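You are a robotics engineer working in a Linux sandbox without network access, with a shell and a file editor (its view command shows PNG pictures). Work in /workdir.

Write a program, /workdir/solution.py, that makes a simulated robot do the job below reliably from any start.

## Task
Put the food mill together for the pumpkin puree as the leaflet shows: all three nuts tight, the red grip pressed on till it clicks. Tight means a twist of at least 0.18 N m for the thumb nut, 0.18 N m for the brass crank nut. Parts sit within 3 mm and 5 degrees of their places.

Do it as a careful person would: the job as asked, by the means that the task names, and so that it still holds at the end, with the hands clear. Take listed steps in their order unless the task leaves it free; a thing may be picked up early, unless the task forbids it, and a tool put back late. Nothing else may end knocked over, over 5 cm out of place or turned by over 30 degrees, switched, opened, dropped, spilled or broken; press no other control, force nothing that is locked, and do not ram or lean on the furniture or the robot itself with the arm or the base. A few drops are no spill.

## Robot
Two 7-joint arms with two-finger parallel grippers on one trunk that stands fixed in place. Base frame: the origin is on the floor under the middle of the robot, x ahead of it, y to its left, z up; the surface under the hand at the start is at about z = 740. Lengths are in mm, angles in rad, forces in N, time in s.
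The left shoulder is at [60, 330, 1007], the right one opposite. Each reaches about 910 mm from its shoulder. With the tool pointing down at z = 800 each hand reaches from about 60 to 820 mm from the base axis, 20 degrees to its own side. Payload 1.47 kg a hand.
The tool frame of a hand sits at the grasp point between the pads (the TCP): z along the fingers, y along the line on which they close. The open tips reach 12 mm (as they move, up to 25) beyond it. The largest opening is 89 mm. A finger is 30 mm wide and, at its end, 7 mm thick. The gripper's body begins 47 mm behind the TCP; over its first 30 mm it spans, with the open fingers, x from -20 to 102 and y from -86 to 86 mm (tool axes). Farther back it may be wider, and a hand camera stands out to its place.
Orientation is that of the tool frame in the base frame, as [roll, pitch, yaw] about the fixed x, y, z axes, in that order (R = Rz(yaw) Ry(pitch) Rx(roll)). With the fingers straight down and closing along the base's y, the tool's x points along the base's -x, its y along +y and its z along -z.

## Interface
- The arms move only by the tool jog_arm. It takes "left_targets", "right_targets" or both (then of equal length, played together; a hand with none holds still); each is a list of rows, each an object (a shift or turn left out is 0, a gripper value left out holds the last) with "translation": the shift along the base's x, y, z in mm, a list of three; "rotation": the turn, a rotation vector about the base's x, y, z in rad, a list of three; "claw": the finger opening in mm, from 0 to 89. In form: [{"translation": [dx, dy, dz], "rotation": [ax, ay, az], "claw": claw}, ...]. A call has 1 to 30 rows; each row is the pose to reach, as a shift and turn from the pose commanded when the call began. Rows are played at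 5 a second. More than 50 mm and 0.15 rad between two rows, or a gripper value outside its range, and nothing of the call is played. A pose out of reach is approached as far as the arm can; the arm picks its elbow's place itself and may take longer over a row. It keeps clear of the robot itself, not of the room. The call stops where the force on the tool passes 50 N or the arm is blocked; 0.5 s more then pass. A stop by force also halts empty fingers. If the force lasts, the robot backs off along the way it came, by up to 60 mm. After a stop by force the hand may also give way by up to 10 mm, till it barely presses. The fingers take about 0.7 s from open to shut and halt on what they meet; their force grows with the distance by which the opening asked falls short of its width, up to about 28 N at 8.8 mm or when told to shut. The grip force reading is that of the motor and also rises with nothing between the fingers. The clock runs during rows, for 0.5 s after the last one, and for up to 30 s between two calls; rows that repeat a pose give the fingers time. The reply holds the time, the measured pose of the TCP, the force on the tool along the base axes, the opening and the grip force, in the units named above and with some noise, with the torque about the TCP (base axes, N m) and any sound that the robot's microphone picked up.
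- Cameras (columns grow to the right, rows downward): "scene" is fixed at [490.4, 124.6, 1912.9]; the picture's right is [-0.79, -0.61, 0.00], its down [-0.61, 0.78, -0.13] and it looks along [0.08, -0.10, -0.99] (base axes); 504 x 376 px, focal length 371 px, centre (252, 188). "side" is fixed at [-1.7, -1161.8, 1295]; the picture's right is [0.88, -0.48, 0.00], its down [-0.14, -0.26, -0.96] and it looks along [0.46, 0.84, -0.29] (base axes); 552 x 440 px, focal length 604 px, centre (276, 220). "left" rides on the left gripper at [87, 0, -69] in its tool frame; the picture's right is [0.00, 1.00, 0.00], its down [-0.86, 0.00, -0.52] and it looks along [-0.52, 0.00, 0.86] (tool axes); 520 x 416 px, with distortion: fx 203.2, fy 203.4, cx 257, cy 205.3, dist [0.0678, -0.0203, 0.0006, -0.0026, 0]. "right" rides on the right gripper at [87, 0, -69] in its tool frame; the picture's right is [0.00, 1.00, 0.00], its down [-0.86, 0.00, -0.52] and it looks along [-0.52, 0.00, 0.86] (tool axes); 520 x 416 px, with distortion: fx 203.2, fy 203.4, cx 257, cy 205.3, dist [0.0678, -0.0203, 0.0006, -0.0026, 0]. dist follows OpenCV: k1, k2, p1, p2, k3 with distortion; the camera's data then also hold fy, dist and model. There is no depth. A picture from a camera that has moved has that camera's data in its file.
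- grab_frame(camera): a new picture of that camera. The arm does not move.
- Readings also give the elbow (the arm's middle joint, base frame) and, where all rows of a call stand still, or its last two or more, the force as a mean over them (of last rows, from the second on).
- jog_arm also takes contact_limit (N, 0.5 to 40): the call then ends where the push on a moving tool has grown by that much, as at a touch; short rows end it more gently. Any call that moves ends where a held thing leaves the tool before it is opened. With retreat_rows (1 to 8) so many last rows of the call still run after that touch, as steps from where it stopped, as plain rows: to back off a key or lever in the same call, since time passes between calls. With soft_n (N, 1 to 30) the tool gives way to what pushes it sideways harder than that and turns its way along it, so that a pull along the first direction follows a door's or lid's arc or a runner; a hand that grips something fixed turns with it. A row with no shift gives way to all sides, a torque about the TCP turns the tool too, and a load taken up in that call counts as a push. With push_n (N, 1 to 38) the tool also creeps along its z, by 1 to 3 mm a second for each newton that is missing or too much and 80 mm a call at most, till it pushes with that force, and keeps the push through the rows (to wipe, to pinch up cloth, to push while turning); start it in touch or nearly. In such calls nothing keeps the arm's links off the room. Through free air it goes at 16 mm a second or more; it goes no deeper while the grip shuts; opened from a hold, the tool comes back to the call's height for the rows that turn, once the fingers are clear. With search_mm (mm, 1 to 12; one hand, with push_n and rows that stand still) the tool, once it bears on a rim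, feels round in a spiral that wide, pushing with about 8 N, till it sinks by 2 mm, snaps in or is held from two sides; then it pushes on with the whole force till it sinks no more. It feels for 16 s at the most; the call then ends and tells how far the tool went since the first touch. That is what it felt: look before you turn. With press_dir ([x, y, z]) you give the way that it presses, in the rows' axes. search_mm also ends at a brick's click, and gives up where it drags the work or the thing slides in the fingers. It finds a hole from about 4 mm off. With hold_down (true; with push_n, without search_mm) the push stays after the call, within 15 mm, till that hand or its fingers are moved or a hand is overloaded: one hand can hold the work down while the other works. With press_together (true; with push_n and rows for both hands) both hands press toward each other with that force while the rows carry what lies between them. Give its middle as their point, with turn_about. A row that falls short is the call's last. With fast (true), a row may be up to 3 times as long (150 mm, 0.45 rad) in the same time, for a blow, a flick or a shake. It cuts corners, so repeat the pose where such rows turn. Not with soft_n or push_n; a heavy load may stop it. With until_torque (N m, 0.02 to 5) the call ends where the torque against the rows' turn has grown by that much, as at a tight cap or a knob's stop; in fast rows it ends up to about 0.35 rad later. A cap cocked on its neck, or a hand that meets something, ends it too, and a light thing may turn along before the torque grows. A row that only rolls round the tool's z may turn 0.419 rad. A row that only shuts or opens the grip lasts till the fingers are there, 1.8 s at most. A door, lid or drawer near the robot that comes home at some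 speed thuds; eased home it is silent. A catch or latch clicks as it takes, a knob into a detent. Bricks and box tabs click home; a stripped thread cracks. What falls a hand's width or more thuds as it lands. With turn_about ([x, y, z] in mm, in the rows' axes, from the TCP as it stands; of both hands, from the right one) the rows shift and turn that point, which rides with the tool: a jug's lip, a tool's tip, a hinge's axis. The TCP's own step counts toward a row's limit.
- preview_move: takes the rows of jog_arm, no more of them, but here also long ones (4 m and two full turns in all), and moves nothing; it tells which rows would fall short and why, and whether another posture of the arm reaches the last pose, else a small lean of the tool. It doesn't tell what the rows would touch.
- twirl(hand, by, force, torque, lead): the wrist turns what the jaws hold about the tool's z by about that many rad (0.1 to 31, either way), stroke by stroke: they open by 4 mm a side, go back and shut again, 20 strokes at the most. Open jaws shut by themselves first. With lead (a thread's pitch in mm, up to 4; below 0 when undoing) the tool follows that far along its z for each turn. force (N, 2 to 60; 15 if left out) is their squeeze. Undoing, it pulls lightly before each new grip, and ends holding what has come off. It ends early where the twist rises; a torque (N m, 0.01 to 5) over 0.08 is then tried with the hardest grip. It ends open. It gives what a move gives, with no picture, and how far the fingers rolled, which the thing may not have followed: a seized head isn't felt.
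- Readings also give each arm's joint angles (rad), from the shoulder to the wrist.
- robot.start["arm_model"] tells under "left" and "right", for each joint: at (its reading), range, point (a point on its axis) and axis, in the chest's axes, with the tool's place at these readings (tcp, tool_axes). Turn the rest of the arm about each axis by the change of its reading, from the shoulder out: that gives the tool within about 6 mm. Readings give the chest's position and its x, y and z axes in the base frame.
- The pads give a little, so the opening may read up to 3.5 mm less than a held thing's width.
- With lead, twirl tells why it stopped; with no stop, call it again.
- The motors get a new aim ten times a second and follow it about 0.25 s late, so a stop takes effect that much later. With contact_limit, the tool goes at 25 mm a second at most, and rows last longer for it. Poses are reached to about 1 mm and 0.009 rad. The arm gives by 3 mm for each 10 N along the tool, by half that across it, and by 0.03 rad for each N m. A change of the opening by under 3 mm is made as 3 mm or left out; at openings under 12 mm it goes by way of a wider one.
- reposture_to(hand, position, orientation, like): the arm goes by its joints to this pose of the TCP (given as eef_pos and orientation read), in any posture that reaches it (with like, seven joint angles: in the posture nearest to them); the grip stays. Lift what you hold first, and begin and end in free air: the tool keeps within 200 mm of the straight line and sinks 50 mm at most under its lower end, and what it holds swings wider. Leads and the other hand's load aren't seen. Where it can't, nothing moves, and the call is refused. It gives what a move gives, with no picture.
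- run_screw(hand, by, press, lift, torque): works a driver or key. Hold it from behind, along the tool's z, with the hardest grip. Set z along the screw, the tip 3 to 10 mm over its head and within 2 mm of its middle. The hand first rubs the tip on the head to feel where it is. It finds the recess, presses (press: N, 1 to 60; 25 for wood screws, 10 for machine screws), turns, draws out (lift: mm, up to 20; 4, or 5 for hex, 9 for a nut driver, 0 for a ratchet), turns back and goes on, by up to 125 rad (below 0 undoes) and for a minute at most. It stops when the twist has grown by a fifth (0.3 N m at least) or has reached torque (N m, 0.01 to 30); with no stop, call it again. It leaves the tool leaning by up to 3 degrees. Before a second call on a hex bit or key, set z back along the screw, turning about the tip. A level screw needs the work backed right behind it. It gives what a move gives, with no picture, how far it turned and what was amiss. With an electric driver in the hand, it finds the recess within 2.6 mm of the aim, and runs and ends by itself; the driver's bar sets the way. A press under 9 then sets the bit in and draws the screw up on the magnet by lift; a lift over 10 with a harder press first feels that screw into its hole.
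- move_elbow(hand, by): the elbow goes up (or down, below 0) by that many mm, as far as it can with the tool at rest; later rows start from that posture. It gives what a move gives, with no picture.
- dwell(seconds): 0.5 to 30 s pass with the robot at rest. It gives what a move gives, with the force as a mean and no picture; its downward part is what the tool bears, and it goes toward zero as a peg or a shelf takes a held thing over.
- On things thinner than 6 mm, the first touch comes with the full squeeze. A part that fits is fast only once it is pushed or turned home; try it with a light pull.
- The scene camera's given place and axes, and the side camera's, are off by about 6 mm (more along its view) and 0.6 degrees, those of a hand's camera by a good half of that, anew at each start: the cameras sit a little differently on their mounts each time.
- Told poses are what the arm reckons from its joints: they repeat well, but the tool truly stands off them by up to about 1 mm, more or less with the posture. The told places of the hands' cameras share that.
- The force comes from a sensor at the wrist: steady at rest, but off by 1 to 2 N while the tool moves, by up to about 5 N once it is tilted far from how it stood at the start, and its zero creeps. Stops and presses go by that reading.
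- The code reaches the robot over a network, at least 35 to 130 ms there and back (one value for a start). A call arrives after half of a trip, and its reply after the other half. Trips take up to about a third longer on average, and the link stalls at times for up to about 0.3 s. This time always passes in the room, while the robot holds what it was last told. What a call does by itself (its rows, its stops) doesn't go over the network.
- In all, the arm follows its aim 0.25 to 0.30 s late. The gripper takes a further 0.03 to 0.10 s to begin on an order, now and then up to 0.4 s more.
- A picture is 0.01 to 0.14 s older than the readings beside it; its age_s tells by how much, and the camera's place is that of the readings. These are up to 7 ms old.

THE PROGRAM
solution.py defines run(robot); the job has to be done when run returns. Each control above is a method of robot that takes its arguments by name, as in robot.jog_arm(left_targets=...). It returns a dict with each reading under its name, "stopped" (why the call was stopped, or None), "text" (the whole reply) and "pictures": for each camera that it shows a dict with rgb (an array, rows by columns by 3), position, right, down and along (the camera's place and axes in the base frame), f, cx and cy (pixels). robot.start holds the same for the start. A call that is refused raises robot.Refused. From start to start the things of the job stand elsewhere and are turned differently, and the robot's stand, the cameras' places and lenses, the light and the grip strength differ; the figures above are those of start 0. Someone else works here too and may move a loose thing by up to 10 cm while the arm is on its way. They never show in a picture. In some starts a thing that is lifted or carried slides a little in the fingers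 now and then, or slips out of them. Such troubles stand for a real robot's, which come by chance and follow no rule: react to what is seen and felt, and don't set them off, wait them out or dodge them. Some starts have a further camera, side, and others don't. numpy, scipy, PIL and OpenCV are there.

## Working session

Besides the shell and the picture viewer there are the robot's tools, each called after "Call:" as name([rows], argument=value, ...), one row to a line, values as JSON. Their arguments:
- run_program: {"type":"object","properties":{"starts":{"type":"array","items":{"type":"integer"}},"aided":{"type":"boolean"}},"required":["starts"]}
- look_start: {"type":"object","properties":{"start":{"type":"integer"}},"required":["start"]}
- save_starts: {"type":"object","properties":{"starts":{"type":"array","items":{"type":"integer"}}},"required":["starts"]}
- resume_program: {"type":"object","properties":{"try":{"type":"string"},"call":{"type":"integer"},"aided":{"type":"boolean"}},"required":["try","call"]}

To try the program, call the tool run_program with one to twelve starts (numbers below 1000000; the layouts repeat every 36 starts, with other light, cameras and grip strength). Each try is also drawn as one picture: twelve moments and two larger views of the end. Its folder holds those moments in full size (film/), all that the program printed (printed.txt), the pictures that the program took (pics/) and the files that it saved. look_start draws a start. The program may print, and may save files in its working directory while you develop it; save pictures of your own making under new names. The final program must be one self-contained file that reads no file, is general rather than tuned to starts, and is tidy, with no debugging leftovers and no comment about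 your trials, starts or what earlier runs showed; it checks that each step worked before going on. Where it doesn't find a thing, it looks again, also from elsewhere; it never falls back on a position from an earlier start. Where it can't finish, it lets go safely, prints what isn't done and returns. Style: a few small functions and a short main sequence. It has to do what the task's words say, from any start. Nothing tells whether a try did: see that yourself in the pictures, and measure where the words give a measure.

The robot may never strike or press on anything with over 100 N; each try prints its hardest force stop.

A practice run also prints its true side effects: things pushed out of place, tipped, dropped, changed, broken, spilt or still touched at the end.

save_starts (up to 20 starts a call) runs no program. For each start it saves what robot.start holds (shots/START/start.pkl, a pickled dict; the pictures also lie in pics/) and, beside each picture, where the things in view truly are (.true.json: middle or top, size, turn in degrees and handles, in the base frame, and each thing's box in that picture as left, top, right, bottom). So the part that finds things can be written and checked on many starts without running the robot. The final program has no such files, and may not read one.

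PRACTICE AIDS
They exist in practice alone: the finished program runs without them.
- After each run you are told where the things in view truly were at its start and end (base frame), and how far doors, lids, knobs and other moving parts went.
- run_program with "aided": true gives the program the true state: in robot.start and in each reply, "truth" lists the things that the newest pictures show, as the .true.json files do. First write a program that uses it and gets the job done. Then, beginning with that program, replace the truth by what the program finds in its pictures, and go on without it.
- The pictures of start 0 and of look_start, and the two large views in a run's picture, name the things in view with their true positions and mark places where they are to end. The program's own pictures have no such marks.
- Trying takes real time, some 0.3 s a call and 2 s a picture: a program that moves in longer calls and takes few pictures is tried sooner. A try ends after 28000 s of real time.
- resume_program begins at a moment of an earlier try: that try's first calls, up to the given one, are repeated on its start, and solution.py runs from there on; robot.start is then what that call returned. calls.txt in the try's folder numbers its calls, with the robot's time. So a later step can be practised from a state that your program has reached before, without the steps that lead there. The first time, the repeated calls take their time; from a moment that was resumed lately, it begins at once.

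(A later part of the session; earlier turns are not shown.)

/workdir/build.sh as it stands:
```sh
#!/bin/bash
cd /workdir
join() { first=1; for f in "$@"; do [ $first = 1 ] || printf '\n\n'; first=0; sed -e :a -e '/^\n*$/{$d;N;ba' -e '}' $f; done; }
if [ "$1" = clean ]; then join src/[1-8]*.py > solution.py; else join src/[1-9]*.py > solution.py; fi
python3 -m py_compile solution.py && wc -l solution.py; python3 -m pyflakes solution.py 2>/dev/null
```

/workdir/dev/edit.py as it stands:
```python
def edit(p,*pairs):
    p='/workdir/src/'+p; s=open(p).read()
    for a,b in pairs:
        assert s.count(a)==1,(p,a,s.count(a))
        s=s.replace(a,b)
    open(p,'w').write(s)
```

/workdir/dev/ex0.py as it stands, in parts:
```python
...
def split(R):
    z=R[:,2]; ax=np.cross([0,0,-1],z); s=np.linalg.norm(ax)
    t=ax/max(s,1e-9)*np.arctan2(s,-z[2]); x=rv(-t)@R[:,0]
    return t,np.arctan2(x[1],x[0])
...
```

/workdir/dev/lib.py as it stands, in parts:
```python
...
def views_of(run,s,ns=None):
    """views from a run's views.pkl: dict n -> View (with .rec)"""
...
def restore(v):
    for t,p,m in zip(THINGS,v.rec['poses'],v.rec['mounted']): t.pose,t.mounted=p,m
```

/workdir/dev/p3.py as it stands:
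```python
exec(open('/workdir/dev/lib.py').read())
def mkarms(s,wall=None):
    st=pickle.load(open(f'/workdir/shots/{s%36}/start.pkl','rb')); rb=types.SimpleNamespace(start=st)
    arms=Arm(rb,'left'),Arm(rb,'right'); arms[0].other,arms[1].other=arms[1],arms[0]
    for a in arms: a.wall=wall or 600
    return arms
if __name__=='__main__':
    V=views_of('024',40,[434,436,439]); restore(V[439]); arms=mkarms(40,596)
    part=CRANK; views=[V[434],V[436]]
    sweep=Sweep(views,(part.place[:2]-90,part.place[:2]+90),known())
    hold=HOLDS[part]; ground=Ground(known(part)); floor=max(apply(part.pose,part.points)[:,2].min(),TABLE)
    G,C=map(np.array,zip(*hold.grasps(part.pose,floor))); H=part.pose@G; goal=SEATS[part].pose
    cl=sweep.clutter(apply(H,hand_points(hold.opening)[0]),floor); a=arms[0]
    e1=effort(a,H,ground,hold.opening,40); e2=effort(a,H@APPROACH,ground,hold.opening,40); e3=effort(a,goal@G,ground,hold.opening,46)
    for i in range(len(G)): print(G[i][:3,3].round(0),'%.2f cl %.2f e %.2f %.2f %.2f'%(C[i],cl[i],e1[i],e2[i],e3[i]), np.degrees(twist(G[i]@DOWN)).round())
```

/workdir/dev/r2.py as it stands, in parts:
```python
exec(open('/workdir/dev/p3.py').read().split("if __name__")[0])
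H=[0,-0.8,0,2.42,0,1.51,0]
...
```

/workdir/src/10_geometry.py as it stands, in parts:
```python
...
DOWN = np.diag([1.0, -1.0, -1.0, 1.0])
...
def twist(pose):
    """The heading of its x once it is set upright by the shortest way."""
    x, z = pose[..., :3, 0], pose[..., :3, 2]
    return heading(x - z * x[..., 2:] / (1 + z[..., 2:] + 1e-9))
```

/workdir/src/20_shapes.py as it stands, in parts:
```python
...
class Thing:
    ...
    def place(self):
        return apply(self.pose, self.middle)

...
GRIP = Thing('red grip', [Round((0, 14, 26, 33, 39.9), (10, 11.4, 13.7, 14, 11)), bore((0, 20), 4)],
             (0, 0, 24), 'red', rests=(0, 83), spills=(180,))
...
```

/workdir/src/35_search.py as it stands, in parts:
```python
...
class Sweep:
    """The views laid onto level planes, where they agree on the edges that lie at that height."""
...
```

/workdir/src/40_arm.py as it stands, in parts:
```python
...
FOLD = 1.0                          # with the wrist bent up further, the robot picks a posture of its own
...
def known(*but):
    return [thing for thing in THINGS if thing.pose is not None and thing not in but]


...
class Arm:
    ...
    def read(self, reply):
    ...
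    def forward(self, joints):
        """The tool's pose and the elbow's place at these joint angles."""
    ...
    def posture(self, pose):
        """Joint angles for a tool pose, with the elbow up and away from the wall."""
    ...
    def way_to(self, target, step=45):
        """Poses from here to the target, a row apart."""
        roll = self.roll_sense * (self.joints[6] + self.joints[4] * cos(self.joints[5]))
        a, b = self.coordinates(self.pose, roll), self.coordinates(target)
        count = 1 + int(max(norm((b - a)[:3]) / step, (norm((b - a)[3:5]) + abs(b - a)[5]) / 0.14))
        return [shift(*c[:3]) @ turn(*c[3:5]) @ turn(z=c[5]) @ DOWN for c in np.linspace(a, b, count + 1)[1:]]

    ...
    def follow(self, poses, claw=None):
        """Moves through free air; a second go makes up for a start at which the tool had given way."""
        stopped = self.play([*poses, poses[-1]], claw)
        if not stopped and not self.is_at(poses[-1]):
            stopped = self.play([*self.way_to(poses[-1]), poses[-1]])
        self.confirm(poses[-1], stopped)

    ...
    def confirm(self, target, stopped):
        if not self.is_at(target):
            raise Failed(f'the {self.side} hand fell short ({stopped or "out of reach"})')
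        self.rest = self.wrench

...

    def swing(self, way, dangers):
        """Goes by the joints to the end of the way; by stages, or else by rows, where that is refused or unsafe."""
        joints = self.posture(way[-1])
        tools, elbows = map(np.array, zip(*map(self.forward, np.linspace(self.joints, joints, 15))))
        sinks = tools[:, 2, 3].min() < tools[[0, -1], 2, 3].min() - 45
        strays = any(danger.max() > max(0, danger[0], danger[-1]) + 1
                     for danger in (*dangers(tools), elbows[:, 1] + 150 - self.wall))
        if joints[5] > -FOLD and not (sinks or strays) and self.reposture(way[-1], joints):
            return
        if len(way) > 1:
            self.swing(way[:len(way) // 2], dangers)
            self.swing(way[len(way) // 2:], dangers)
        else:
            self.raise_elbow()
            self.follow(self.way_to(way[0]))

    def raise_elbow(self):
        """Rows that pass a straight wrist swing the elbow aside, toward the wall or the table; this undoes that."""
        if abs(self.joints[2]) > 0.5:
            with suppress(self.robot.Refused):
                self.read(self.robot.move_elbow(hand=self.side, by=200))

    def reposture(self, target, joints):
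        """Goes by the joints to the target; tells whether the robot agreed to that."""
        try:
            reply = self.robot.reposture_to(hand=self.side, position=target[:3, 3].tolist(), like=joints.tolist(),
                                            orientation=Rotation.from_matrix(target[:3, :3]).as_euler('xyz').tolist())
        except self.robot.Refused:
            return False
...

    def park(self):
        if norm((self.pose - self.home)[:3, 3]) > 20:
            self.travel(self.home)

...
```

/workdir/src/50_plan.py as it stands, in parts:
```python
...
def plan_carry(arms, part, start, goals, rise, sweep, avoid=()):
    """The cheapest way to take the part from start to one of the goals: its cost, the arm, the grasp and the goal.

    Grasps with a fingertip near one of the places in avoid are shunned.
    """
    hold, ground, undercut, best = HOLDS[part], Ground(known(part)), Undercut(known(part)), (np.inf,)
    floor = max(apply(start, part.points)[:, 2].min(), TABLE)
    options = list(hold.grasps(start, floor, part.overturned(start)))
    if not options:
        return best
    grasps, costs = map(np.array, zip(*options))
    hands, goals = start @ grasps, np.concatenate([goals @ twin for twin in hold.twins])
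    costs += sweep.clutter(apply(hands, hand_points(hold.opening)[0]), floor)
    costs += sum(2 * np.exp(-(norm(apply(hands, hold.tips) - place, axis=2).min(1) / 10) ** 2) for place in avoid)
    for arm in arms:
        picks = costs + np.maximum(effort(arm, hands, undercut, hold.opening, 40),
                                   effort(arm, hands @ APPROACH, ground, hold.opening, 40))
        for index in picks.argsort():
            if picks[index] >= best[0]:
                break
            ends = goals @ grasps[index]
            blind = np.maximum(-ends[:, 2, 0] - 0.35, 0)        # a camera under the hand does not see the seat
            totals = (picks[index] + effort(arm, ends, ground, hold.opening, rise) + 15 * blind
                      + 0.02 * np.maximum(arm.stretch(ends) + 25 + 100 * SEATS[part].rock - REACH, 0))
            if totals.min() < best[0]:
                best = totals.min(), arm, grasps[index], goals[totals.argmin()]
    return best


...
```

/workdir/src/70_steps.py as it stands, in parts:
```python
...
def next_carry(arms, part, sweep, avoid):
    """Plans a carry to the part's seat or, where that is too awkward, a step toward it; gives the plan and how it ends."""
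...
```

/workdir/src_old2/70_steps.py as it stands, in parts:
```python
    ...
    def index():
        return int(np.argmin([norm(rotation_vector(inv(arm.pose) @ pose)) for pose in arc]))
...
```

```bash
cd /workdir && awk '/CASE/{g=1} g' runs/040_start13/log.txt | sed -E "s/F \[[^]]*\] T \[[^]]*\] g [0-9.]+//; s/ w[0-9]+ / /; s/ +/ /g" | awk '/REFUSED/{r++; next} {printf "%s%s\n", $0, r?" (after " r " REF)":""; r=0}' | cut -c1-220 | head -130
```

```text
 19 t39 CASE [623.8, 389.2, 868.5]
 20 t42 . l rep [623.8 388.7 911.1] [174.9 -34.7 8.9] q [-0.1 0.1 0.1 2.3 0.4 0.1 -0.3] Ey 338.2 
 21 t43 . l 2 [623.3 390.2 868.1] [174.3 -34.6 9.2] q [-0.3 0.2 0.2 2.3 0.6 -0. -0.5] Ey 349.9 
 21 t43 START False (after 1 REF)
 22 t44 . l 2 [623.7 390.4 880.8] [174.3 -34.6 9.2] q [-0.2 0.2 0.2 2.3 0.6 0. -0.5] Ey 345.1 
 23 t46 . l rep [621.9 159.5 931.1] [148.5 -0.5 48.1] q [0.2 0.2 0. 2.1 0.6 0.4 0.6] Ey 304.0  (after 1 REF)
 24 t49 . l rep [620. -69.4 968.1] [163.6 40. 82. ] q [0.5 0.4 0.1 1.7 0.9 0.6 1.4] Ey 249.0 
 24 t49 THERE
 25 t51 . l 2 [619.4 -70.2 979.5] [163.6 40. 82. ] q [0.5 0.4 0. 1.7 0.8 0.6 1.5] Ey 250.1 
 26 t54 . l rep [ 309.9 329.6 1059.9] [-180. 0.2 0. ] q [ 0. -0.8 -0. 2.4 -0. 1.5 0. ] Ey 330.9 
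 26 t54 CASE [623.8, 389.2, 868.5]
 27 t56 . l rep [623.9 388.5 911.1] [174.9 -34.6 8.6] q [-0.1 0.1 0.1 2.3 0.4 0.1 -0.4] Ey 338.2 
 28 t57 . l 2 [623.3 390.8 869.1] [174.8 -34.6 9.3] q [-0.2 0.2 0.2 2.3 0.6 -0. -0.5] Ey 348.0 
 28 t57 START False (after 1 REF)
 29 t58 . l 2 [623.6 389.7 887.3] [174.5 -34.9 9.4] q [-0.2 0.2 0.1 2.3 0.5 0. -0.5] Ey 342.0 
 30 t60 . l rep [619. -72. 969.3] [-179.9 -60.1 -40. ] q [ 0.5 0.4 0.1 2.1 -0.3 -0.4 0.2] Ey 246.1 
 30 t60 THERE
 31 t62 . l 2 [619.8 -69.8 983. ] [180. -60. -40.] q [ 0.5 0.4 0.1 2.1 -0.3 -0.4 0.2] Ey 254.1 
 32 t65 . l rep [ 309.5 329.5 1060.2] [179.8 -0.1 -0.1] q [ 0. -0.8 -0. 2.4 0. 1.5 -0. ] Ey 330.9 
 32 t65 CASE [655.3, -51, 942.2]
 33 t68 . r rep [655.3 -51. 962.1] [-179.9 -52.4 43.5] q [ 0.4 0.3 0.1 1.9 1.5 0.2 -1.7] Ey -273.0 
 34 t69 . r 2 [654.9 -51. 941.5] [-179.9 -52.4 43.5] q [ 0.4 0.3 0.1 1.9 1.6 0.2 -1.8] Ey -269.7 
 35 t70 . r rep [655. -51.1 941.9] [-179.9 -52.4 43.5] q [ 0.4 0.3 0.1 1.9 1.6 0.2 -1.8] Ey -269.7 
 35 t70 START True
 36 t72 . r 2 [637. -38.7 944.7] [179.9 -53.4 39.7] q [ 0.4 0.3 0.1 1.9 1.8 0.1 -2. ] Ey -265.9  (after 2 REF)
 37 t73 . r 2 [617.3 -28.3 945.4] [179.9 -54.4 36. ] q [ 0.5 0.3 0. 1.9 2.2 0. -2.2] Ey -258.0  (after 2 REF)
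 38 t74 . r 2 [597.4 -14.9 944.7] [-179.4 -55.8 31.8] q [ 0.8 0.3 -0.2 1.9 2.6 0. -2.6] Ey -242.9  (after 1 REF)
 38 t74 THERE
 39 t76 . r 2 [597.7 -15. 965.1] [-179.4 -55.8 31.8] q [ 0.7 0.3 -0.1 1.9 2.5 -0. -2.5] Ey -250.8 
 40 t79 . r rep [544.9 -70.6 988.2] [-173.8 -45.7 24. ] q [ 0.6 -0.1 0. 2.4 0.7 -0. -0.6] Ey -312.1  (after 2 REF)
 41 t81 . r rep [ 466.7 -158.3 1018.1] [-171.2 -29.3 15. ] q [ 0.4 -0.5 -0. 2.5 0.2 0.5 -0.1] Ey -362.9 
 42 t83 . r rep [ 310.4 -330.6 1059.9] [180. -0.2 0. ] q [ 0. -0.8 -0. 2.4 -0. 1.5 -0. ] Ey -330.0 
 42 t83 CASE [591.8, -134, 964]
 43 t85 . r rep [ 451.1 -232.4 1031.5] [-176.2 -31.2 5.5] q [ 0.2 -0.6 0. 2.6 -0. 0.6 0.1] Ey -360.9  (after 1 REF)
 44 t86 . r rep [ 507.9 -193.4 1012.3] [-176.1 -43.8 7.3] q [ 0.2 -0.4 0. 2.7 -0.2 0.1 0.3] Ey -345.0  (after 1 REF)
 45 t89 . r rep [ 591.6 -133.9 983.1] [179.8 -62.6 12.8] q [ 0.4 0.1 0.1 2.5 0.5 -0.6 -0.3] Ey -288.9 
 46 t90 . r 2 [ 591.6 -134. 964.3] [179. -62.9 13.9] q [ 0.4 0.2 0.1 2.5 0.4 -0.7 -0.2] Ey -283.9 
 47 t91 . r rep [ 591.6 -134.1 964.5] [179. -62.9 13.9] q [ 0.4 0.2 0.1 2.5 0.4 -0.7 -0.2] Ey -283.9 
 47 t91 START True
 48 t94 . r rep [548.9 -57.7 964. ] [141.9 -40.5 65.6] q [ 0.8 0.1 0. 2.3 1.2 -0.5 -1.4] Ey -263.1  (after 1 REF)
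 49 t95 . r rep [541.9 -45.3 964.4] [139.6 -35.9 71. ] q [ 0.8 0.2 0. 2.3 1.4 -0.5 -1.7] Ey -257.8  (after 2 REF)
 50 t97 . r rep [534.8 -33.2 964. ] [138.3 -31.4 75.6] q [ 0.9 0.2 0. 2.2 1.6 -0.5 -2. ] Ey -251.9  (after 1 REF)
 51 t98 . r 3 [527.4 -20.3 965.2] [137.6 -27.1 80.9] q [ 0.9 0.2 0. 2.1 1.7 -0.4 -2.3] Ey -249.1  (after 1 REF)
 52 t100 . r 2 [520.9 -7.5 964. ] [137.1 -21.9 85.1] q [ 0.8 0.2 0.1 2. 1.9 -0.5 -2.5] Ey -242.0  (after 3 REF)
 53 t101 . r 2 [513.9 4.7 964.9] [136.8 -18.3 89.6] q [ 0.8 0.2 0.1 2. 2. -0.5 -2.7] Ey -240.1  (after 1 REF)
 54 t103 . r 3 [505.7 17.6 964. ] [137.8 -13.5 94.3] q [ 0.7 0.3 0.2 1.9 2.1 -0.6 -3. ] Ey -236.1  (after 2 REF)
 55 t104 . r 2 [499.4 29.7 964.6] [137.9 -9.8 99. ] q [ 0.6 0.3 0.4 1.9 2.1 -0.6 -3. ] Ey -238.9  (after 1 REF)
 56 t106 . r 3 [492.4 43.1 965. ] [139.5 -5.7 103.5] q [ 0.2 0.5 1. 1.8 1.8 -0.8 -3.1] Ey -259.9  (after 3 REF)
 57 t107 . r mov {'by': 200} [492.3 43.3 965.2] [139.5 -5.7 103.5] q [ 0.2 0.5 1. 1.8 1.8 -0.8 -3.1] Ey -259.9 ['right hand out of reach, approached as far as the arm can: row 1'] (after 2 REF)
 58 t108 . r 2 [489.3 49. 963.9] [139.8 -3.7 106. ] q [-0. 0.8 1.4 1.8 1.6 -1.1 -3.1] Ey -280.1 ['right hand out of reach, approached as far as the arm can: row 1 (row 1: joint 7 at its end (1 is at the shoulder); short 
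 59 t109 . r 2 [489.1 49.1 964.1] [139.8 -3.7 106.1] q [-0. 0.8 1.4 1.8 1.6 -1.1 -3.1] Ey -279.0 ['right hand out of reach, approached as far as the arm can: row 1 (row 1: joint 7 at its end (1 is at the shoulder); short
 59 t109 FAILED the right hand fell short (out of reach)
 59 t109 CASE [474, -136.1, 934.5]
 60 t111 . r mov {'by': 200} [488.9 49.1 964.1] [139.8 -3.7 106.1] q [ 0. 0.8 1.4 1.8 1.6 -1.1 -3.1] Ey -277.9 ['right hand out of reach, approached as far as the arm can: row 1'] (after 4 REF)
 61 t112 . r 2 [487.5 36.5 964.5] [142.1 -7.6 101.5] q [-0.1 0.7 1.4 1.8 1.7 -1.1 -3. ] Ey -289.1 
 62 t113 . r mov {'by': 200} [487.7 36.8 964.9] [142. -7.6 101.5] q [ 0. 0.6 1.2 1.8 1.8 -0.9 -3. ] Ey -276.9 ['right hand out of reach, approached as far as the arm can: row 1'] (after 2 REF)
 63 t115 . r 3 [487.2 24. 963.3] [145.4 -11.2 96.7] q [-0. 0.6 1.2 1.8 1.9 -0.9 -3. ] Ey -287.2 
 64 t116 . r mov {'by': 200} [487.2 24. 963.2] [145.4 -11.2 96.7] q [ 0. 0.5 1.1 1.8 2. -0.9 -3.1] Ey -278.1 ['right hand out of reach, approached as far as the arm can: row 1'] (after 1 REF)
 65 t117 . r 2 [485.8 12.5 962.9] [148.2 -13.9 91.1] q [-0. 0.5 1.1 1.8 2. -0.9 -3. ] Ey -285.0 
 66 t118 . r mov {'by': 200} [485.9 12.6 962.9] [148.1 -13.9 91.1] q [-0. 0.5 1.1 1.8 2. -0.9 -3. ] Ey -285.0 ['right hand out of reach, approached as far as the arm can: row 1'] (after 3 REF)
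 67 t119 . r 2 [485.7 -0.6 959.6] [151.4 -16.8 85.8] q [-0.1 0.5 1.2 1.8 2.1 -0.8 -3. ] Ey -293.9 
 68 t121 . r mov {'by': 200} [485.7 -0.5 959.6] [151.4 -16.8 85.9] q [-0. 0.4 1.1 1.8 2.2 -0.8 -3.1] Ey -284.8 ['right hand out of reach, approached as far as the arm can: row 1'] (after 1 REF)
 69 t122 . r 3 [483.7 -12.3 958.4] [155.3 -18.9 79.9] q [-0.1 0.5 1.1 1.8 2.2 -0.8 -3. ] Ey -296.9 
 70 t123 . r mov {'by': 200} [483.7 -12.4 958.4] [155.2 -18.9 79.9] q [-0.1 0.5 1.1 1.8 2.2 -0.8 -3. ] Ey -297.2 ['right hand out of reach, approached as far as the arm can: row 1'] (after 2 REF)
 71 t124 . r 2 [482.9 -25.3 956.5] [159.8 -20.5 73.4] q [-0.2 0.5 1.2 1.8 2.2 -0.9 -3. ] Ey -310.1 
 72 t126 . r mov {'by': 200} [482.9 -25. 956.5] [159.8 -20.4 73.4] q [-0.1 0.4 1.1 1.8 2.3 -0.8 -3. ] Ey -301.9 ['right hand out of reach, approached as far as the arm can: row 1'] (after 1 REF)
 73 t126 . r 2 [482.5 -37.2 953.6] [163. -21.1 67.2] q [-0.2 0.5 1.2 1.8 2.3 -0.8 -2.9] Ey -311.0 
 74 t128 . r mov {'by': 200} [482.7 -36.9 954.1] [162.9 -21.2 67.3] q [-0.1 0.4 1. 1.8 2.4 -0.8 -3. ] Ey -300.0 ['right hand out of reach, approached as far as the arm can: row 1'] (after 4 REF)
 75 t130 . r 3 [481.1 -50. 951.7] [167.4 -21.4 60.7] q [-0.2 0.4 1. 1.8 2.5 -0.8 -3. ] Ey -307.2 
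 76 t131 . r mov {'by': 200} [481.1 -50. 951.7] [167.4 -21.4 60.8] q [-0.2 0.4 1. 1.8 2.5 -0.8 -3. ] Ey -307.2 ['right hand out of reach, approached as far as the arm can: row 1'] (after 1 REF)
 77 t132 . r 2 [479.3 -62. 950.7] [171.1 -21.5 54.1] q [-0.3 0.4 1.1 1.8 2.5 -0.8 -2.9] Ey -320.1 
 78 t134 . r mov {'by': 200} [479.5 -61.8 950.9] [171.1 -21.6 54.2] q [-0.2 0.4 1. 1.8 2.6 -0.8 -3. ] Ey -307.9 ['right hand out of reach, approached as far as the arm can: row 1'] (after 2 REF)
 79 t135 . r 3 [479.3 -74.2 948. ] [175.3 -20.6 47.4] q [-0.2 0.4 1. 1.8 2.6 -0.8 -3. ] Ey -317.9 
 80 t136 . r mov {'by': 200} [479.4 -74.4 948.1] [175.3 -20.6 47.4] q [-0.2 0.4 1. 1.8 2.6 -0.8 -3. ] Ey -317.9 ['right hand out of reach, approached as far as the arm can: row 1'] (after 1 REF)
 81 t137 . r 2 [478.1 -87.4 945.9] [178.1 -19.4 41.1] q [-0.3 0.4 1.1 1.8 2.6 -0.9 -2.9] Ey -326.8 
 82 t139 . r mov {'by': 200} [477.7 -86.8 945.7] [178. -19.4 41.3] q [-0.2 0.4 0.9 1.7 2.7 -0.8 -3. ] Ey -314.1 ['right hand out of reach, approached as far as the arm can: row 1'] (after 3 REF)
 83 t140 . r 3 [476.9 -99.4 945.4] [-178.5 -17.5 34.7] q [-0.2 0.4 1. 1.7 2.7 -0.9 -2.9] Ey -323.2 
 84 t141 . r mov {'by': 200} [477.1 -99.8 944.5] [-178.5 -17.6 34.7] q [-0.1 0.3 0.7 1.7 2.9 -0.9 -3. ] Ey -308.8 ['right hand out of reach, approached as far as the arm can: row 1'] (after 1 REF)
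 85 t142 . r 2 [ 475.9 -111.3 943.1] [-175.8 -15.6 28.7] q [-0.1 0.4 0.7 1.7 2.9 -0.9 -3. ] Ey -312.8 
 86 t144 . r mov {'by': 200} [ 475.9 -111.2 943.2] [-175.8 -15.6 28.7] q [-0.1 0.4 0.7 1.7 2.9 -0.9 -3. ] Ey -312.8 ['right hand out of reach, approached as far as the arm can: row 1'] (after 2 REF)
 87 t145 . r 2 [ 475.4 -123.8 940.1] [-174.2 -13.4 22.5] q [-0.2 0.4 0.8 1.7 2.9 -0.9 -2.9] Ey -323.0 
 88 t146 . r mov {'by': 200} [ 475.3 -123.7 940.1] [-174.2 -13.5 22.5] q [-0.2 0.4 0.8 1.7 2.9 -0.9 -2.9] Ey -323.0 ['right hand out of reach, approached as far as the arm can: row 1'] (after 1 REF)
 89 t147 . r 3 [ 474.1 -136.2 938.4] [-171.9 -10.3 17.2] q [-0.3 0.4 0.9 1.7 2.9 -1. -2.8] Ey -334.1 
 90 t148 . r 2 [ 473.5 -136.1 934.3] [-172.3 -10.6 16.8] q [-0.3 0.4 0.9 1.7 2.9 -0.9 -2.8] Ey -332.9 
 90 t148 START False (after 1 REF)
 91 t150 . r mov {'by': 200} [ 473.8 -136. 934.3] [-172.3 -10.6 16.8] q [-0.2 0.4 0.7 1.7 3. -0.9 -2.9] Ey -321.1 ['right hand out of reach, approached as far as the arm can: row 1'] (after 3 REF)
 92 t151 . r 2 [ 463.1 -118.2 934.7] [-172.6 -16.3 18.6] q [-0.2 0.3 0.7 1.8 3. -0.8 -2.9] Ey -317.1 
 93 t153 . r mov {'by': 200} [ 463.3 -118.4 934.7] [-172.6 -16.3 18.6] q [-0.2 0.3 0.7 1.8 3. -0.8 -2.9] Ey -317.2 ['right hand out of reach, approached as far as the arm can: row 1'] (after 2 REF)
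 94 t154 . r 3 [ 453.6 -100.6 934. ] [-172.4 -22.7 19.9] q [-0.3 0.2 0.9 2. 3. -0.7 -2.9] Ey -316.0 
 95 t155 . r mov {'by': 200} [ 453.8 -100.8 934. ] [-172.4 -22.7 19.9] q [-0.3 0.2 0.9 2. 3. -0.7 -2.9] Ey -317.1 ['right hand out of reach, approached as far as the arm can: row 1'] (after 1 REF)
 96 t156 . r 3 [443.2 -83.2 931. ] [-174.2 -28.6 22.8] q [-0.3 0.1 0.9 2.1 3. -0.5 -2.9] Ey -307.0 
 97 t158 . r mov {'by': 200} [443.4 -83.2 931. ] [-174.1 -28.6 22.8] q [-0.3 0.1 0.9 2.1 3. -0.5 -2.9] Ey -307.0 ['right hand out of reach, approached as far as the arm can: row 1'] (after 2 REF)
 98 t159 . r 2 [433.2 -66. 926.1] [-175. -34.4 24.4] q [-0.3 -0. 0.9 2.2 3. -0.4 -2.8] Ey -297.9 
 99 t160 . r mov {'by': 200} [433.2 -66. 926.1] [-175. -34.4 24.4] q [-0.3 -0. 0.9 2.2 3. -0.4 -2.8] Ey -297.9 ['right hand out of reach, approached as far as the arm can: row 1'] (after 2 REF)
 100 t161 . r 3 [423.5 -48.7 922.9] [-177. -40.3 26.5] q [-0.4 -0.1 1.1 2.3 2.9 -0.2 -2.6] Ey -282.9 
 101 t163 . r mov {'by': 200} [423.6 -48.7 923. ] [-176.9 -40.3 26.5] q [-0.4 -0.1 1.1 2.3 2.9 -0.2 -2.6] Ey -282.9 ['right hand out of reach, approached as far as the arm can: row 1'] (after 1 REF)
 102 t164 . r 3 [413.5 -30.5 919.8] [179.6 -46.4 30.7] q [-0.5 -0.3 1.3 2.4 2.9 -0.1 -2.5] Ey -257.0 
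 103 t165 . r 2 [412.9 -30.2 911.7] [-179.8 -46. 30.2] q [-0.5 -0.3 1.4 2.4 2.8 -0.1 -2.4] Ey -251.2 
 103 t165 THERE
 104 t166 . r 2 [413.4 -29.8 942.2] [-179.8 -46.1 30.2] q [-0.3 -0.2 1.1 2.3 2.7 -0.2 -2.4] Ey -272.2 
 105 t168 . r mov {'by': 200} [413.3 -29.9 942. ] [-179.8 -46. 30.3] q [-0.3 -0.2 1.1 2.3 2.7 -0.2 -2.4] Ey -272.2 ['right hand out of reach, approached as far as the arm can: row 1'] (after 4 REF)
 106 t169 . r 2 [402.8 -61. 955.9] [-177.2 -41.2 26.3] q [ 0.3 -0.2 0.5 2.3 2.8 -0.3 -2.5] Ey -310.9 
 107 t170 . r 2 [391.9 -89.3 970.8] [-175.2 -36.8 22.7] q [ 0.5 -0.2 0.2 2.3 3. -0.4 -2.7] Ey -332.0  (after 1 REF)
 108 t172 . r 2 [ 381.7 -120.8 986.3] [-174. -31.6 19.3] q [ 0.8 -0.3 -0.1 2.3 3. -0.6 -2.8] Ey -353.1  (after 2 REF)
 109 t173 . r 2 [ 372.2 -149.8 1000.4] [-173.8 -27.2 16.8] q [ 0.9 -0.3 -0.2 2.2 3. -0.7 -2.8] Ey -369.1  (after 2 REF)
 110 t174 . r 2 [ 361.2 -180.3 1015.7] [-173.9 -21.8 13.8] q [ 1. -0.3 -0.4 2.2 3. -0.9 -2.7] Ey -384.0  (after 1 REF)
 111 t176 . r 2 [ 350.7 -210.1 1030.1] [-174. -17.5 11.2] q [ 1. -0.4 -0.5 2.2 2.9 -1. -2.7] Ey -399.9  (after 3 REF)
 112 t178 . r 2 [ 341.4 -240.7 1045.6] [-174.7 -12.6 8.8] q [ 1.1 -0.4 -0.6 2.1 2.9 -1.1 -2.7] Ey -415.0  (after 1 REF)
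 113 t179 . r mov {'by': 200} [ 341.8 -240.5 1045.3] [-174.7 -12.7 8.4] q [ 0.9 -0.4 -0.5 2.1 3. -1.1 -2.8] Ey -392.0 ['right hand out of reach, approached as far as the arm can: row 1'] (after 2 REF)
 114 t180 . r 2 [ 329.9 -270.6 1060.1] [-175.9 -8.2 5.7] q [ 1. -0.4 -0.6 2.1 3. -1.3 -2.8] Ey -401.8 
 115 t181 . r mov {'by': 200} [ 330.1 -270.4 1060. ] [-175.9 -8.3 5.8] q [ 1. -0.4 -0.6 2.1 3. -1.2 -2.8] Ey -401.8 ['right hand out of reach, approached as far as the arm can: row 1'] (after 2 REF)
 116 t182 . r 2 [ 320.3 -300.4 1060.3] [-178.2 -4. 3. ] q [ 1. -0.4 -0.7 2.1 2.9 -1.3 -2.7] Ey -413.9 
 117 t184 . r mov {'by': 200} [ 320.3 -300.1 1060.3] [-178.1 -4. 3. ] q [ 0.9 -0.4 -0.6 2.1 3. -1.3 -2.8] Ey -395.9 ['right hand out of reach, approached as far as the arm can: row 1'] (after 1 REF)
 118 t185 . r 2 [ 310.1 -330.4 1059.5] [179.9 -0.2 0. ] q [ 0.9 -0.4 -0.7 2.1 2.9 -1.4 -2.8] Ey -405.0 
```

```bash
cd /workdir && python3 - <<'EOF'
p='/workdir/src/40_arm.py'; s=open(p).read()
a=s.index("    def swing(self"); b=s.index("    def park(self")
s=s[:a]+'''    def swing(self, way, dangers):
        """Goes by the joints to the end of the way; by stages, or else by rows, where it would stray into danger."""
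        joints = self.posture(way[-1])
        tools, elbows = map(np.array, zip(*map(self.forward, np.linspace(self.joints, joints, 15))))
        risks = *dangers(tools), elbows[:, 1] + 150 - self.wall
        strays = (joints[5] < -FOLD or tools[:, 2, 3].min() < tools[[0, -1], 2, 3].min() - 45
                  or any(risk.max() > max(0, risk[0], risk[-1]) + 1 for risk in risks))
        if strays and len(way) > 1:
            self.swing(way[:len(way) // 2], dangers)
            self.swing(way[len(way) // 2:], dangers)
        elif strays or not self.reposture(way[-1], joints):
            for pose in way[norm((way - self.pose)[:, :3, 3], axis=1).argmin():]:
                self.follow(self.way_to(pose))

    def reposture(self, target, joints, splits=3):
        """Goes by the joints to the target, by halves where the robot finds no way at once; tells whether it got there."""
        try:
            reply = self.robot.reposture_to(hand=self.side, position=target[:3, 3].tolist(), like=joints.tolist(),
                                            orientation=Rotation.from_matrix(target[:3, :3]).as_euler('xyz').tolist())
        except self.robot.Refused:
            half = (self.joints + joints) / 2
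            return (splits > 0 and self.reposture(self.forward(half)[0], half, splits - 1)
                    and self.reposture(target, joints, splits - 1))
        self.read(reply)
        self.confirm(target, reply['stopped'])
        return True

'''+s[b:]
open(p,'w').write(s)
EOF
./build.sh; cat dev/rep_main3.py >> solution.py
```

```text
1997 solution.py
```

Call:
run_program(starts=[13], aided=true)

```text
start 13: the program ran to its end; ended at 125 s after 78 calls; force stops 0; side effects: ml crank is still touched; ml nut0 is still touched; picture: runs/041_start13/film.png
truly, at the start (base frame, mm): food mill bowl middle [627.0, 14.0, 806.0], turned -90.0 degrees; sieve disc middle [663.0, 227.0, 750.0], turned -75.0 degrees; mill paddle middle [470.0, -242.0, 802.0], turned -146.0 degrees; bearing sleeve middle [584.0, -269.0, 771.0], turned -48.0 degrees; cross bar middle [726.0, 412.0, 758.0], turned -2.0 degrees; mill crank middle [526.0, 419.0, 752.0], turned -179.0 degrees; thumb nut middle [705.0, -199.0, 755.0], turned 146.0 degrees; thumb nut middle [792.0, -250.0, 747.0], turned 93.0 degrees; brass crank nut middle [894.0, -245.0, 747.0], turned 118.0 degrees; crank grip middle [463.0, 139.0, 753.0], turned 128.0 degrees; mill parts board middle [579.0, -230.0, 750.0], turned -98.0 degrees; clear panel cover middle [605.0, -395.0, 768.0], turned 0.0 degrees
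truly, at the end (base frame, mm): food mill bowl middle [627.0, 14.0, 806.0], turned -90.0 degrees; sieve disc middle [663.0, 227.0, 750.0], turned -75.0 degrees; mill paddle middle [470.0, -242.0, 802.0], turned -146.0 degrees; bearing sleeve middle [584.0, -269.0, 771.0], turned -48.0 degrees; cross bar middle [726.0, 412.0, 758.0], turned -2.0 degrees; mill crank middle [310.0, 330.0, 1045.0], turned 180.0 degrees; thumb nut middle [311.0, -331.0, 1040.0], turned 148.0 degrees; thumb nut middle [792.0, -250.0, 747.0], turned 93.0 degrees; brass crank nut middle [894.0, -245.0, 747.0], turned 118.0 degrees; crank grip middle [463.0, 139.0, 753.0], turned 128.0 degrees; clear panel cover middle [605.0, -395.0, 768.0], turned 0.0 degrees; mill parts board middle [579.0, -230.0, 750.0], turned -98.0 degrees
True
True
```

```bash
cd /workdir && awk '/CASE/{g=1} g' runs/041_start13/log.txt | sed -E "s/F \[[^]]*\] T \[[^]]*\] g [0-9.]+//; s/ w[0-9]+ / /; s/ +/ /g" | awk '/REFUSED/{r++; next} {printf "%s%s\n", $0, r?" (after " r " REF)":""; r=0}' | cut -c1-160 | head -90
```

```text
 19 t40 CASE [623.8, 389.2, 868.5]
 20 t42 . l rep [624.5 389.8 911.3] [174.5 -34.9 9.2] q [-0.1 0.1 0.1 2.3 0.4 0.1 -0.4] Ey 339.1 
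 21 t44 . l 2 [623.1 388.6 868.1] [174.9 -34.5 9. ] q [-0.2 0.2 0.2 2.3 0.6 -0. -0.5] Ey 347.1 
 22 t45 . l rep [656.2 407.8 871.3] [177.8 -41.7 7.7] q [-0.5 0.4 0.6 2.1 1.3 -0.3 -1.3] Ey 384.0  (after 1 REF)
 23 t47 . l rep [623.9 389.5 868.5] [174.8 -34.9 9. ] q [-0.8 0.6 1. 1.9 1.9 -0.5 -2.1] Ey 434.0 
 23 t47 START True
 24 t48 . l 2 [623.8 388.8 881.3] [174.4 -34.8 9.2] q [-0.9 0.6 1.1 1.9 2. -0.5 -2.1] Ey 441.0 
 25 t50 . l rep [704.8 296.6 904.3] [142.1 -31.1 42.6] q [-0.6 0.6 0.8 1.9 1.7 -0.2 -1.2] Ey 393.1  (after 2 REF)
 26 t52 . l rep [726.9 233.1 919.4] [131.5 -19.7 50.4] q [-0.4 0.5 0.7 1.8 1.5 -0.1 -0.8] Ey 361.9  (after 1 REF)
 27 t53 . l rep [733. 164.5 935.3] [126.3 -5.3 53.4] q [-0.2 0.5 0.6 1.8 1.4 0.1 -0.3] Ey 338.2 
 28 t56 . l rep [619.6 -70. 967.9] [163.8 40.2 82.1] q [0.5 0.4 0.1 1.7 0.9 0.6 1.4] Ey 249.0 
 28 t56 THERE
 29 t57 . l 2 [619.8 -70. 979.4] [163.7 40.1 82.2] q [0.5 0.4 0. 1.7 0.8 0.6 1.5] Ey 251.0 
 30 t60 . l rep [ 309.5 329.9 1059.7] [179.8 0. 0.1] q [-0. -0.8 0. 2.4 0. 1.5 0. ] Ey 330.1 
 30 t60 CASE [623.8, 389.2, 868.5]
 31 t62 . l rep [623.7 389. 910.9] [174.6 -34.7 9.1] q [-0.1 0.1 0.1 2.3 0.4 0.1 -0.4] Ey 338.1 
 32 t63 . l 2 [623.8 389.3 869.1] [174.8 -34.7 9. ] q [-0.2 0.2 0.2 2.3 0.6 -0. -0.5] Ey 346.9 
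 33 t65 . l rep [656. 408.6 871.5] [177.6 -41.8 8.2] q [-0.5 0.4 0.6 2.1 1.3 -0.3 -1.3] Ey 385.1  (after 1 REF)
 34 t67 . l rep [623.5 389.4 868. ] [174.9 -34.7 9. ] q [-0.8 0.6 1. 1.9 1.9 -0.5 -2.1] Ey 434.0 
 34 t67 START True
 35 t68 . l 2 [623.8 389. 886.8] [174.9 -34.8 9. ] q [-0.9 0.6 1.1 1.9 2. -0.5 -2.1] Ey 439.9 
 36 t70 . l rep [735.2 237.1 952.8] [-172.5 -57. -13.3] q [-0.1 0.5 0.5 2. 0.8 -0.4 -0.9] Ey 330.8  (after 1 REF)
 37 t72 . l rep [620. -69.6 969.1] [-179.8 -60. -40.1] q [ 0.5 0.4 0. 2.1 -0.3 -0.4 0.2] Ey 247.1 
 37 t72 THERE
 38 t73 . l 2 [619.7 -70.2 982.7] [-179.8 -60. -40.2] q [ 0.5 0.4 0.1 2.1 -0.3 -0.4 0.2] Ey 251.9 
 39 t76 . l rep [ 309.3 330.3 1059.9] [179.7 0.1 0.1] q [ 0. -0.8 -0. 2.4 0. 1.5 0. ] Ey 331.1 
 39 t76 CASE [655.3, -51, 942.2]
 40 t80 . r rep [655.8 -50.5 961.8] [179.5 -52.5 43.9] q [ 0.4 0.3 0.1 1.9 1.5 0.2 -1.7] Ey -272.1 
 41 t81 . r 2 [654.7 -51.7 942.1] [-179.4 -52.7 43. ] q [ 0.4 0.3 0.1 1.9 1.6 0.2 -1.8] Ey -270.0 
 42 t82 . r rep [655.2 -50.6 942.2] [-179.4 -52.7 43. ] q [ 0.4 0.3 0.1 1.9 1.6 0.2 -1.8] Ey -270.0 
 42 t82 START True
 43 t84 . r rep [655.1 -98. 930.5] [170. -44.5 37. ] q [ 0.4 0.3 0.1 2.1 0.7 -0.1 -0.9] Ey -271.0  (after 1 REF)
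 44 t86 . r rep [598.2 -15.8 944.4] [-179.5 -55.6 31.9] q [ 0.4 0.3 0. 2.3 -0.1 -0.4 0.1] Ey -269.9 
 44 t86 THERE
 45 t87 . r 2 [598.1 -15.6 965.3] [-179.5 -55.6 31.9] q [ 0.4 0.2 0.1 2.3 -0.2 -0.4 0.1] Ey -277.9 
 46 t90 . r rep [ 310.2 -330.6 1059.6] [-179.9 0.2 0.1] q [ 0. -0.8 -0. 2.4 0. 1.5 -0. ] Ey -329.9 
 46 t90 CASE [591.8, -134, 964]
 47 t93 . r rep [ 523.1 -199.6 1016.6] [-171.2 -32.1 9.3] q [ 0.2 -0.3 0. 2.5 0.2 0.5 -0.1] Ey -340.9  (after 1 REF)
 48 t95 . r rep [ 591.9 -134. 982.6] [179.9 -62.8 12.8] q [ 0.5 0.1 0.1 2.5 0.5 -0.6 -0.3] Ey -289.0 
 49 t96 . r 2 [ 592.2 -133.8 964.5] [179.1 -62.5 13.6] q [ 0.4 0.2 0.1 2.5 0.4 -0.7 -0.2] Ey -283.1 
 50 t96 . r rep [ 592.1 -133.8 964.6] [179.1 -62.5 13.6] q [ 0.4 0.2 0.1 2.5 0.4 -0.7 -0.2] Ey -283.1 
 50 t96 START True
 51 t98 . r rep [524.5 26.3 960.5] [157.5 -44.3 69.5] q [ 0.4 0.1 0.3 2.4 -0. -0.2 -0.4] Ey -287.1  (after 1 REF)
 52 t100 . r rep [499.6 30.3 964.6] [138.4 -9.4 98.5] q [ 0.7 0. 0. 2.3 -1. 0.3 -0.1] Ey -291.0 
 53 t104 . r rep [ 399.8 207.1 1100.2] [ 166.2 18.3 -178.8] q [ 1. 0.3 0. 1.5 -0.2 1. -2.1] Ey -223.2 
 54 t106 . r 6 [399.9 207.4 899.1] [ 166.1 18.3 -178.9] q [ 1. 0.4 -0. 1.9 -0.3 0.5 -2. ] Ey -191.0 
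 54 t106 THERE
 55 t107 . r 6 [ 399.4 206.9 1100. ] [ 166.2 18.3 -178.9] q [ 1. 0.3 0.1 1.5 -0.2 1. -2.1] Ey -224.0 
 56 t111 . r rep [ 309.5 -330.7 1060. ] [179.9 0.1 0.1] q [ 0. -0.8 -0. 2.4 -0. 1.5 0. ] Ey -331.1 
 56 t111 CASE [474, -136.1, 934.5]
 57 t112 . r rep [ 474.1 -136.2 970. ] [-172.2 -10.2 16.9] q [ 0.4 -0.2 0. 2.3 0.2 0.9 -0. ] Ey -328.9 
 58 t113 . r 2 [ 474. -135.7 935.3] [-172.1 -10.9 16.9] q [ 0.4 -0.1 0. 2.3 0.2 0.7 -0. ] Ey -325.1 
 59 t114 . r rep [ 474.4 -135.8 934.2] [-172.2 -10.3 16.9] q [ 0.4 -0.1 0. 2.3 0.2 0.7 -0. ] Ey -324.2 
 59 t114 START True
 60 t116 . r rep [451.1 -21.1 927. ] [-165.1 -31. 23.2] q [ 0.6 -0.1 0.1 2.5 0.6 0.2 -0.4] Ey -314.0  (after 1 REF)
 61 t118 . r rep [413.2 -30.5 919.3] [-179.9 -45.9 30.3] q [ 0.8 -0.1 0.2 2.7 1. -0.4 -0.6] Ey -305.0 
 62 t119 . r 2 [413.5 -30.3 911.6] [179.6 -46.3 30.7] q [ 0.8 -0.1 0.2 2.7 0.9 -0.4 -0.5] Ey -299.1 
 62 t119 THERE
 63 t120 . r 2 [413.6 -30.2 941.8] [179.6 -46.3 30.6] q [ 0.8 -0.1 0.3 2.6 1.4 -0.3 -1. ] Ey -311.0 
 64 t122 . r rep [437.3 -17.7 998.5] [-162. -43.6 23.8] q [ 0.6 -0.3 0.2 2.6 1. 0.1 -0.7] Ey -342.1  (after 2 REF)
 65 t123 . r rep [ 429.2 -69.9 1033.1] [-159.4 -33.2 23.7] q [ 0.4 -0.5 0.2 2.5 0.7 0.6 -0.5] Ey -353.0 
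 66 t125 . r rep [ 310.4 -330.6 1060.2] [-180. -0.1 -0.1] q [-0. -0.8 0. 2.4 0. 1.5 -0. ] Ey -329.0 
```

```bash
cd /workdir && cat > dev/p8.py <<'EOF'
exec(open('/workdir/dev/p3.py').read().split("if __name__")[0])
import re
def desc(r,start): return 'none' if len(r)<2 else '%.2f %s pitch %.0f>%.0f yaw %.0f>%.0f goal %s'%(r[0],r[1].side,*[np.degrees(np.arcsin((p@r[2])[2,0])) for p in (start,r[3])],*[np.degrees(twist(p@r[2]@DOWN)) for p in (start,r[3])],r[3][:3,3].round())
for a in sys.argv[1:]:
    run,s=a.split(':'); L=open(f'/workdir/runs/{run}_start{s}/log.txt').read(); wall=float(re.search(r'find_wall (\d+)',L).group(1))
    L=L[L.index('> locate red grip'):]; ns=[int(x) for x in re.findall(r'^ *(\d+) .* look ',L,re.M)[:3]]
    V=views_of(run,s,ns); views=[V[n] for n in ns[:2]]; restore(V[ns[2]]); arms=mkarms(int(s),wall); part=GRIP
    close_views=lambda *a,**k: views
    sweep=Sweep(views,(part.place[:2]-90,part.place[:2]+90),known()); t=time.time()
    plan,put=next_carry(arms,part,sweep,[]); print(a,part.place.round(),put.__name__,desc(plan,part.pose),'%.0fs'%(time.time()-t))
    if put is set_down:
        part.pose=plan[3]; plan,put=next_carry(arms,part,sweep,[]); print('    then',put.__name__,desc(plan,part.pose))
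EOF
export OMP_NUM_THREADS=1; (python3 dev/p8.py 037:78 037:85 030:42 036:53 > /tmp/a.txt 2>&1 & python3 dev/p8.py 036:47 036:69 036:75 > /tmp/b.txt 2>&1; wait); cat /tmp/a.txt /tmp/b.txt
```

```text
037:78 [646. 390. 753.] set_down 1.27 left pitch 3>3 yaw 5>-90 goal [465. -24. 750.] 4s
    then insert 2.25 left pitch -10>72 yaw 87>-34 goal [ 625. -137.  875.]
037:85 [464. 136. 753.] set_down 1.06 right pitch 3>3 yaw 131>47 goal [452.  17. 750.] 4s
    then insert 2.35 left pitch -10>72 yaw -138>-42 goal [612. -74. 875.]
030:42 [647. 391. 754.] set_down 1.17 left pitch 19>11 yaw 4>-90 goal [465. -24. 750.] 3s
    then insert 2.25 left pitch -10>72 yaw 87>-36 goal [ 622. -136.  875.]
036:53 [704. 252. 753.] set_down 1.16 left pitch 3>3 yaw 108>47 goal [467.   2. 750.] 4s
    then insert 2.41 left pitch -10>72 yaw -138>-44 goal [617. -83. 875.]
036:47 [420. 216. 753.] insert 2.95 right pitch -10>72 yaw -176>59 goal [ 612. -128.  875.] 0s
036:69 [779. 260. 753.] insert 3.64 left pitch 59>-24 yaw 4>60 goal [607. -76. 875.] 0s
036:75 [706. 279. 753.] insert 3.86 left pitch 58>-24 yaw 26>46 goal [591. -34. 875.] 0s
```

```bash
cd /workdir && cat > /tmp/e.py <<'EOF'
exec(open('dev/edit.py').read())
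edit('50_plan.py',("-ends[:, 2, 0] - 0.35, 0)        #","-ends[:, 2, 0] - 0.3, 0)        #"),("+ 15 * blind","+ 20 * blind"))
EOF
python3 /tmp/e.py; export OMP_NUM_THREADS=1; python3 dev/p8.py 036:69 036:75; ./build.sh
```

```text
036:69 [779. 260. 753.] set_down 1.11 left pitch 3>3 yaw 5>47 goal [452.  17. 750.] 3s
    then insert 2.35 left pitch -10>72 yaw -138>-30 goal [607. -76. 875.]
036:75 [706. 279. 753.] set_down 1.16 left pitch 3>3 yaw 22>47 goal [437.  47. 750.] 3s
    then insert 2.34 left pitch -10>72 yaw -138>-59 goal [591. -34. 875.]
1997 solution.py
```

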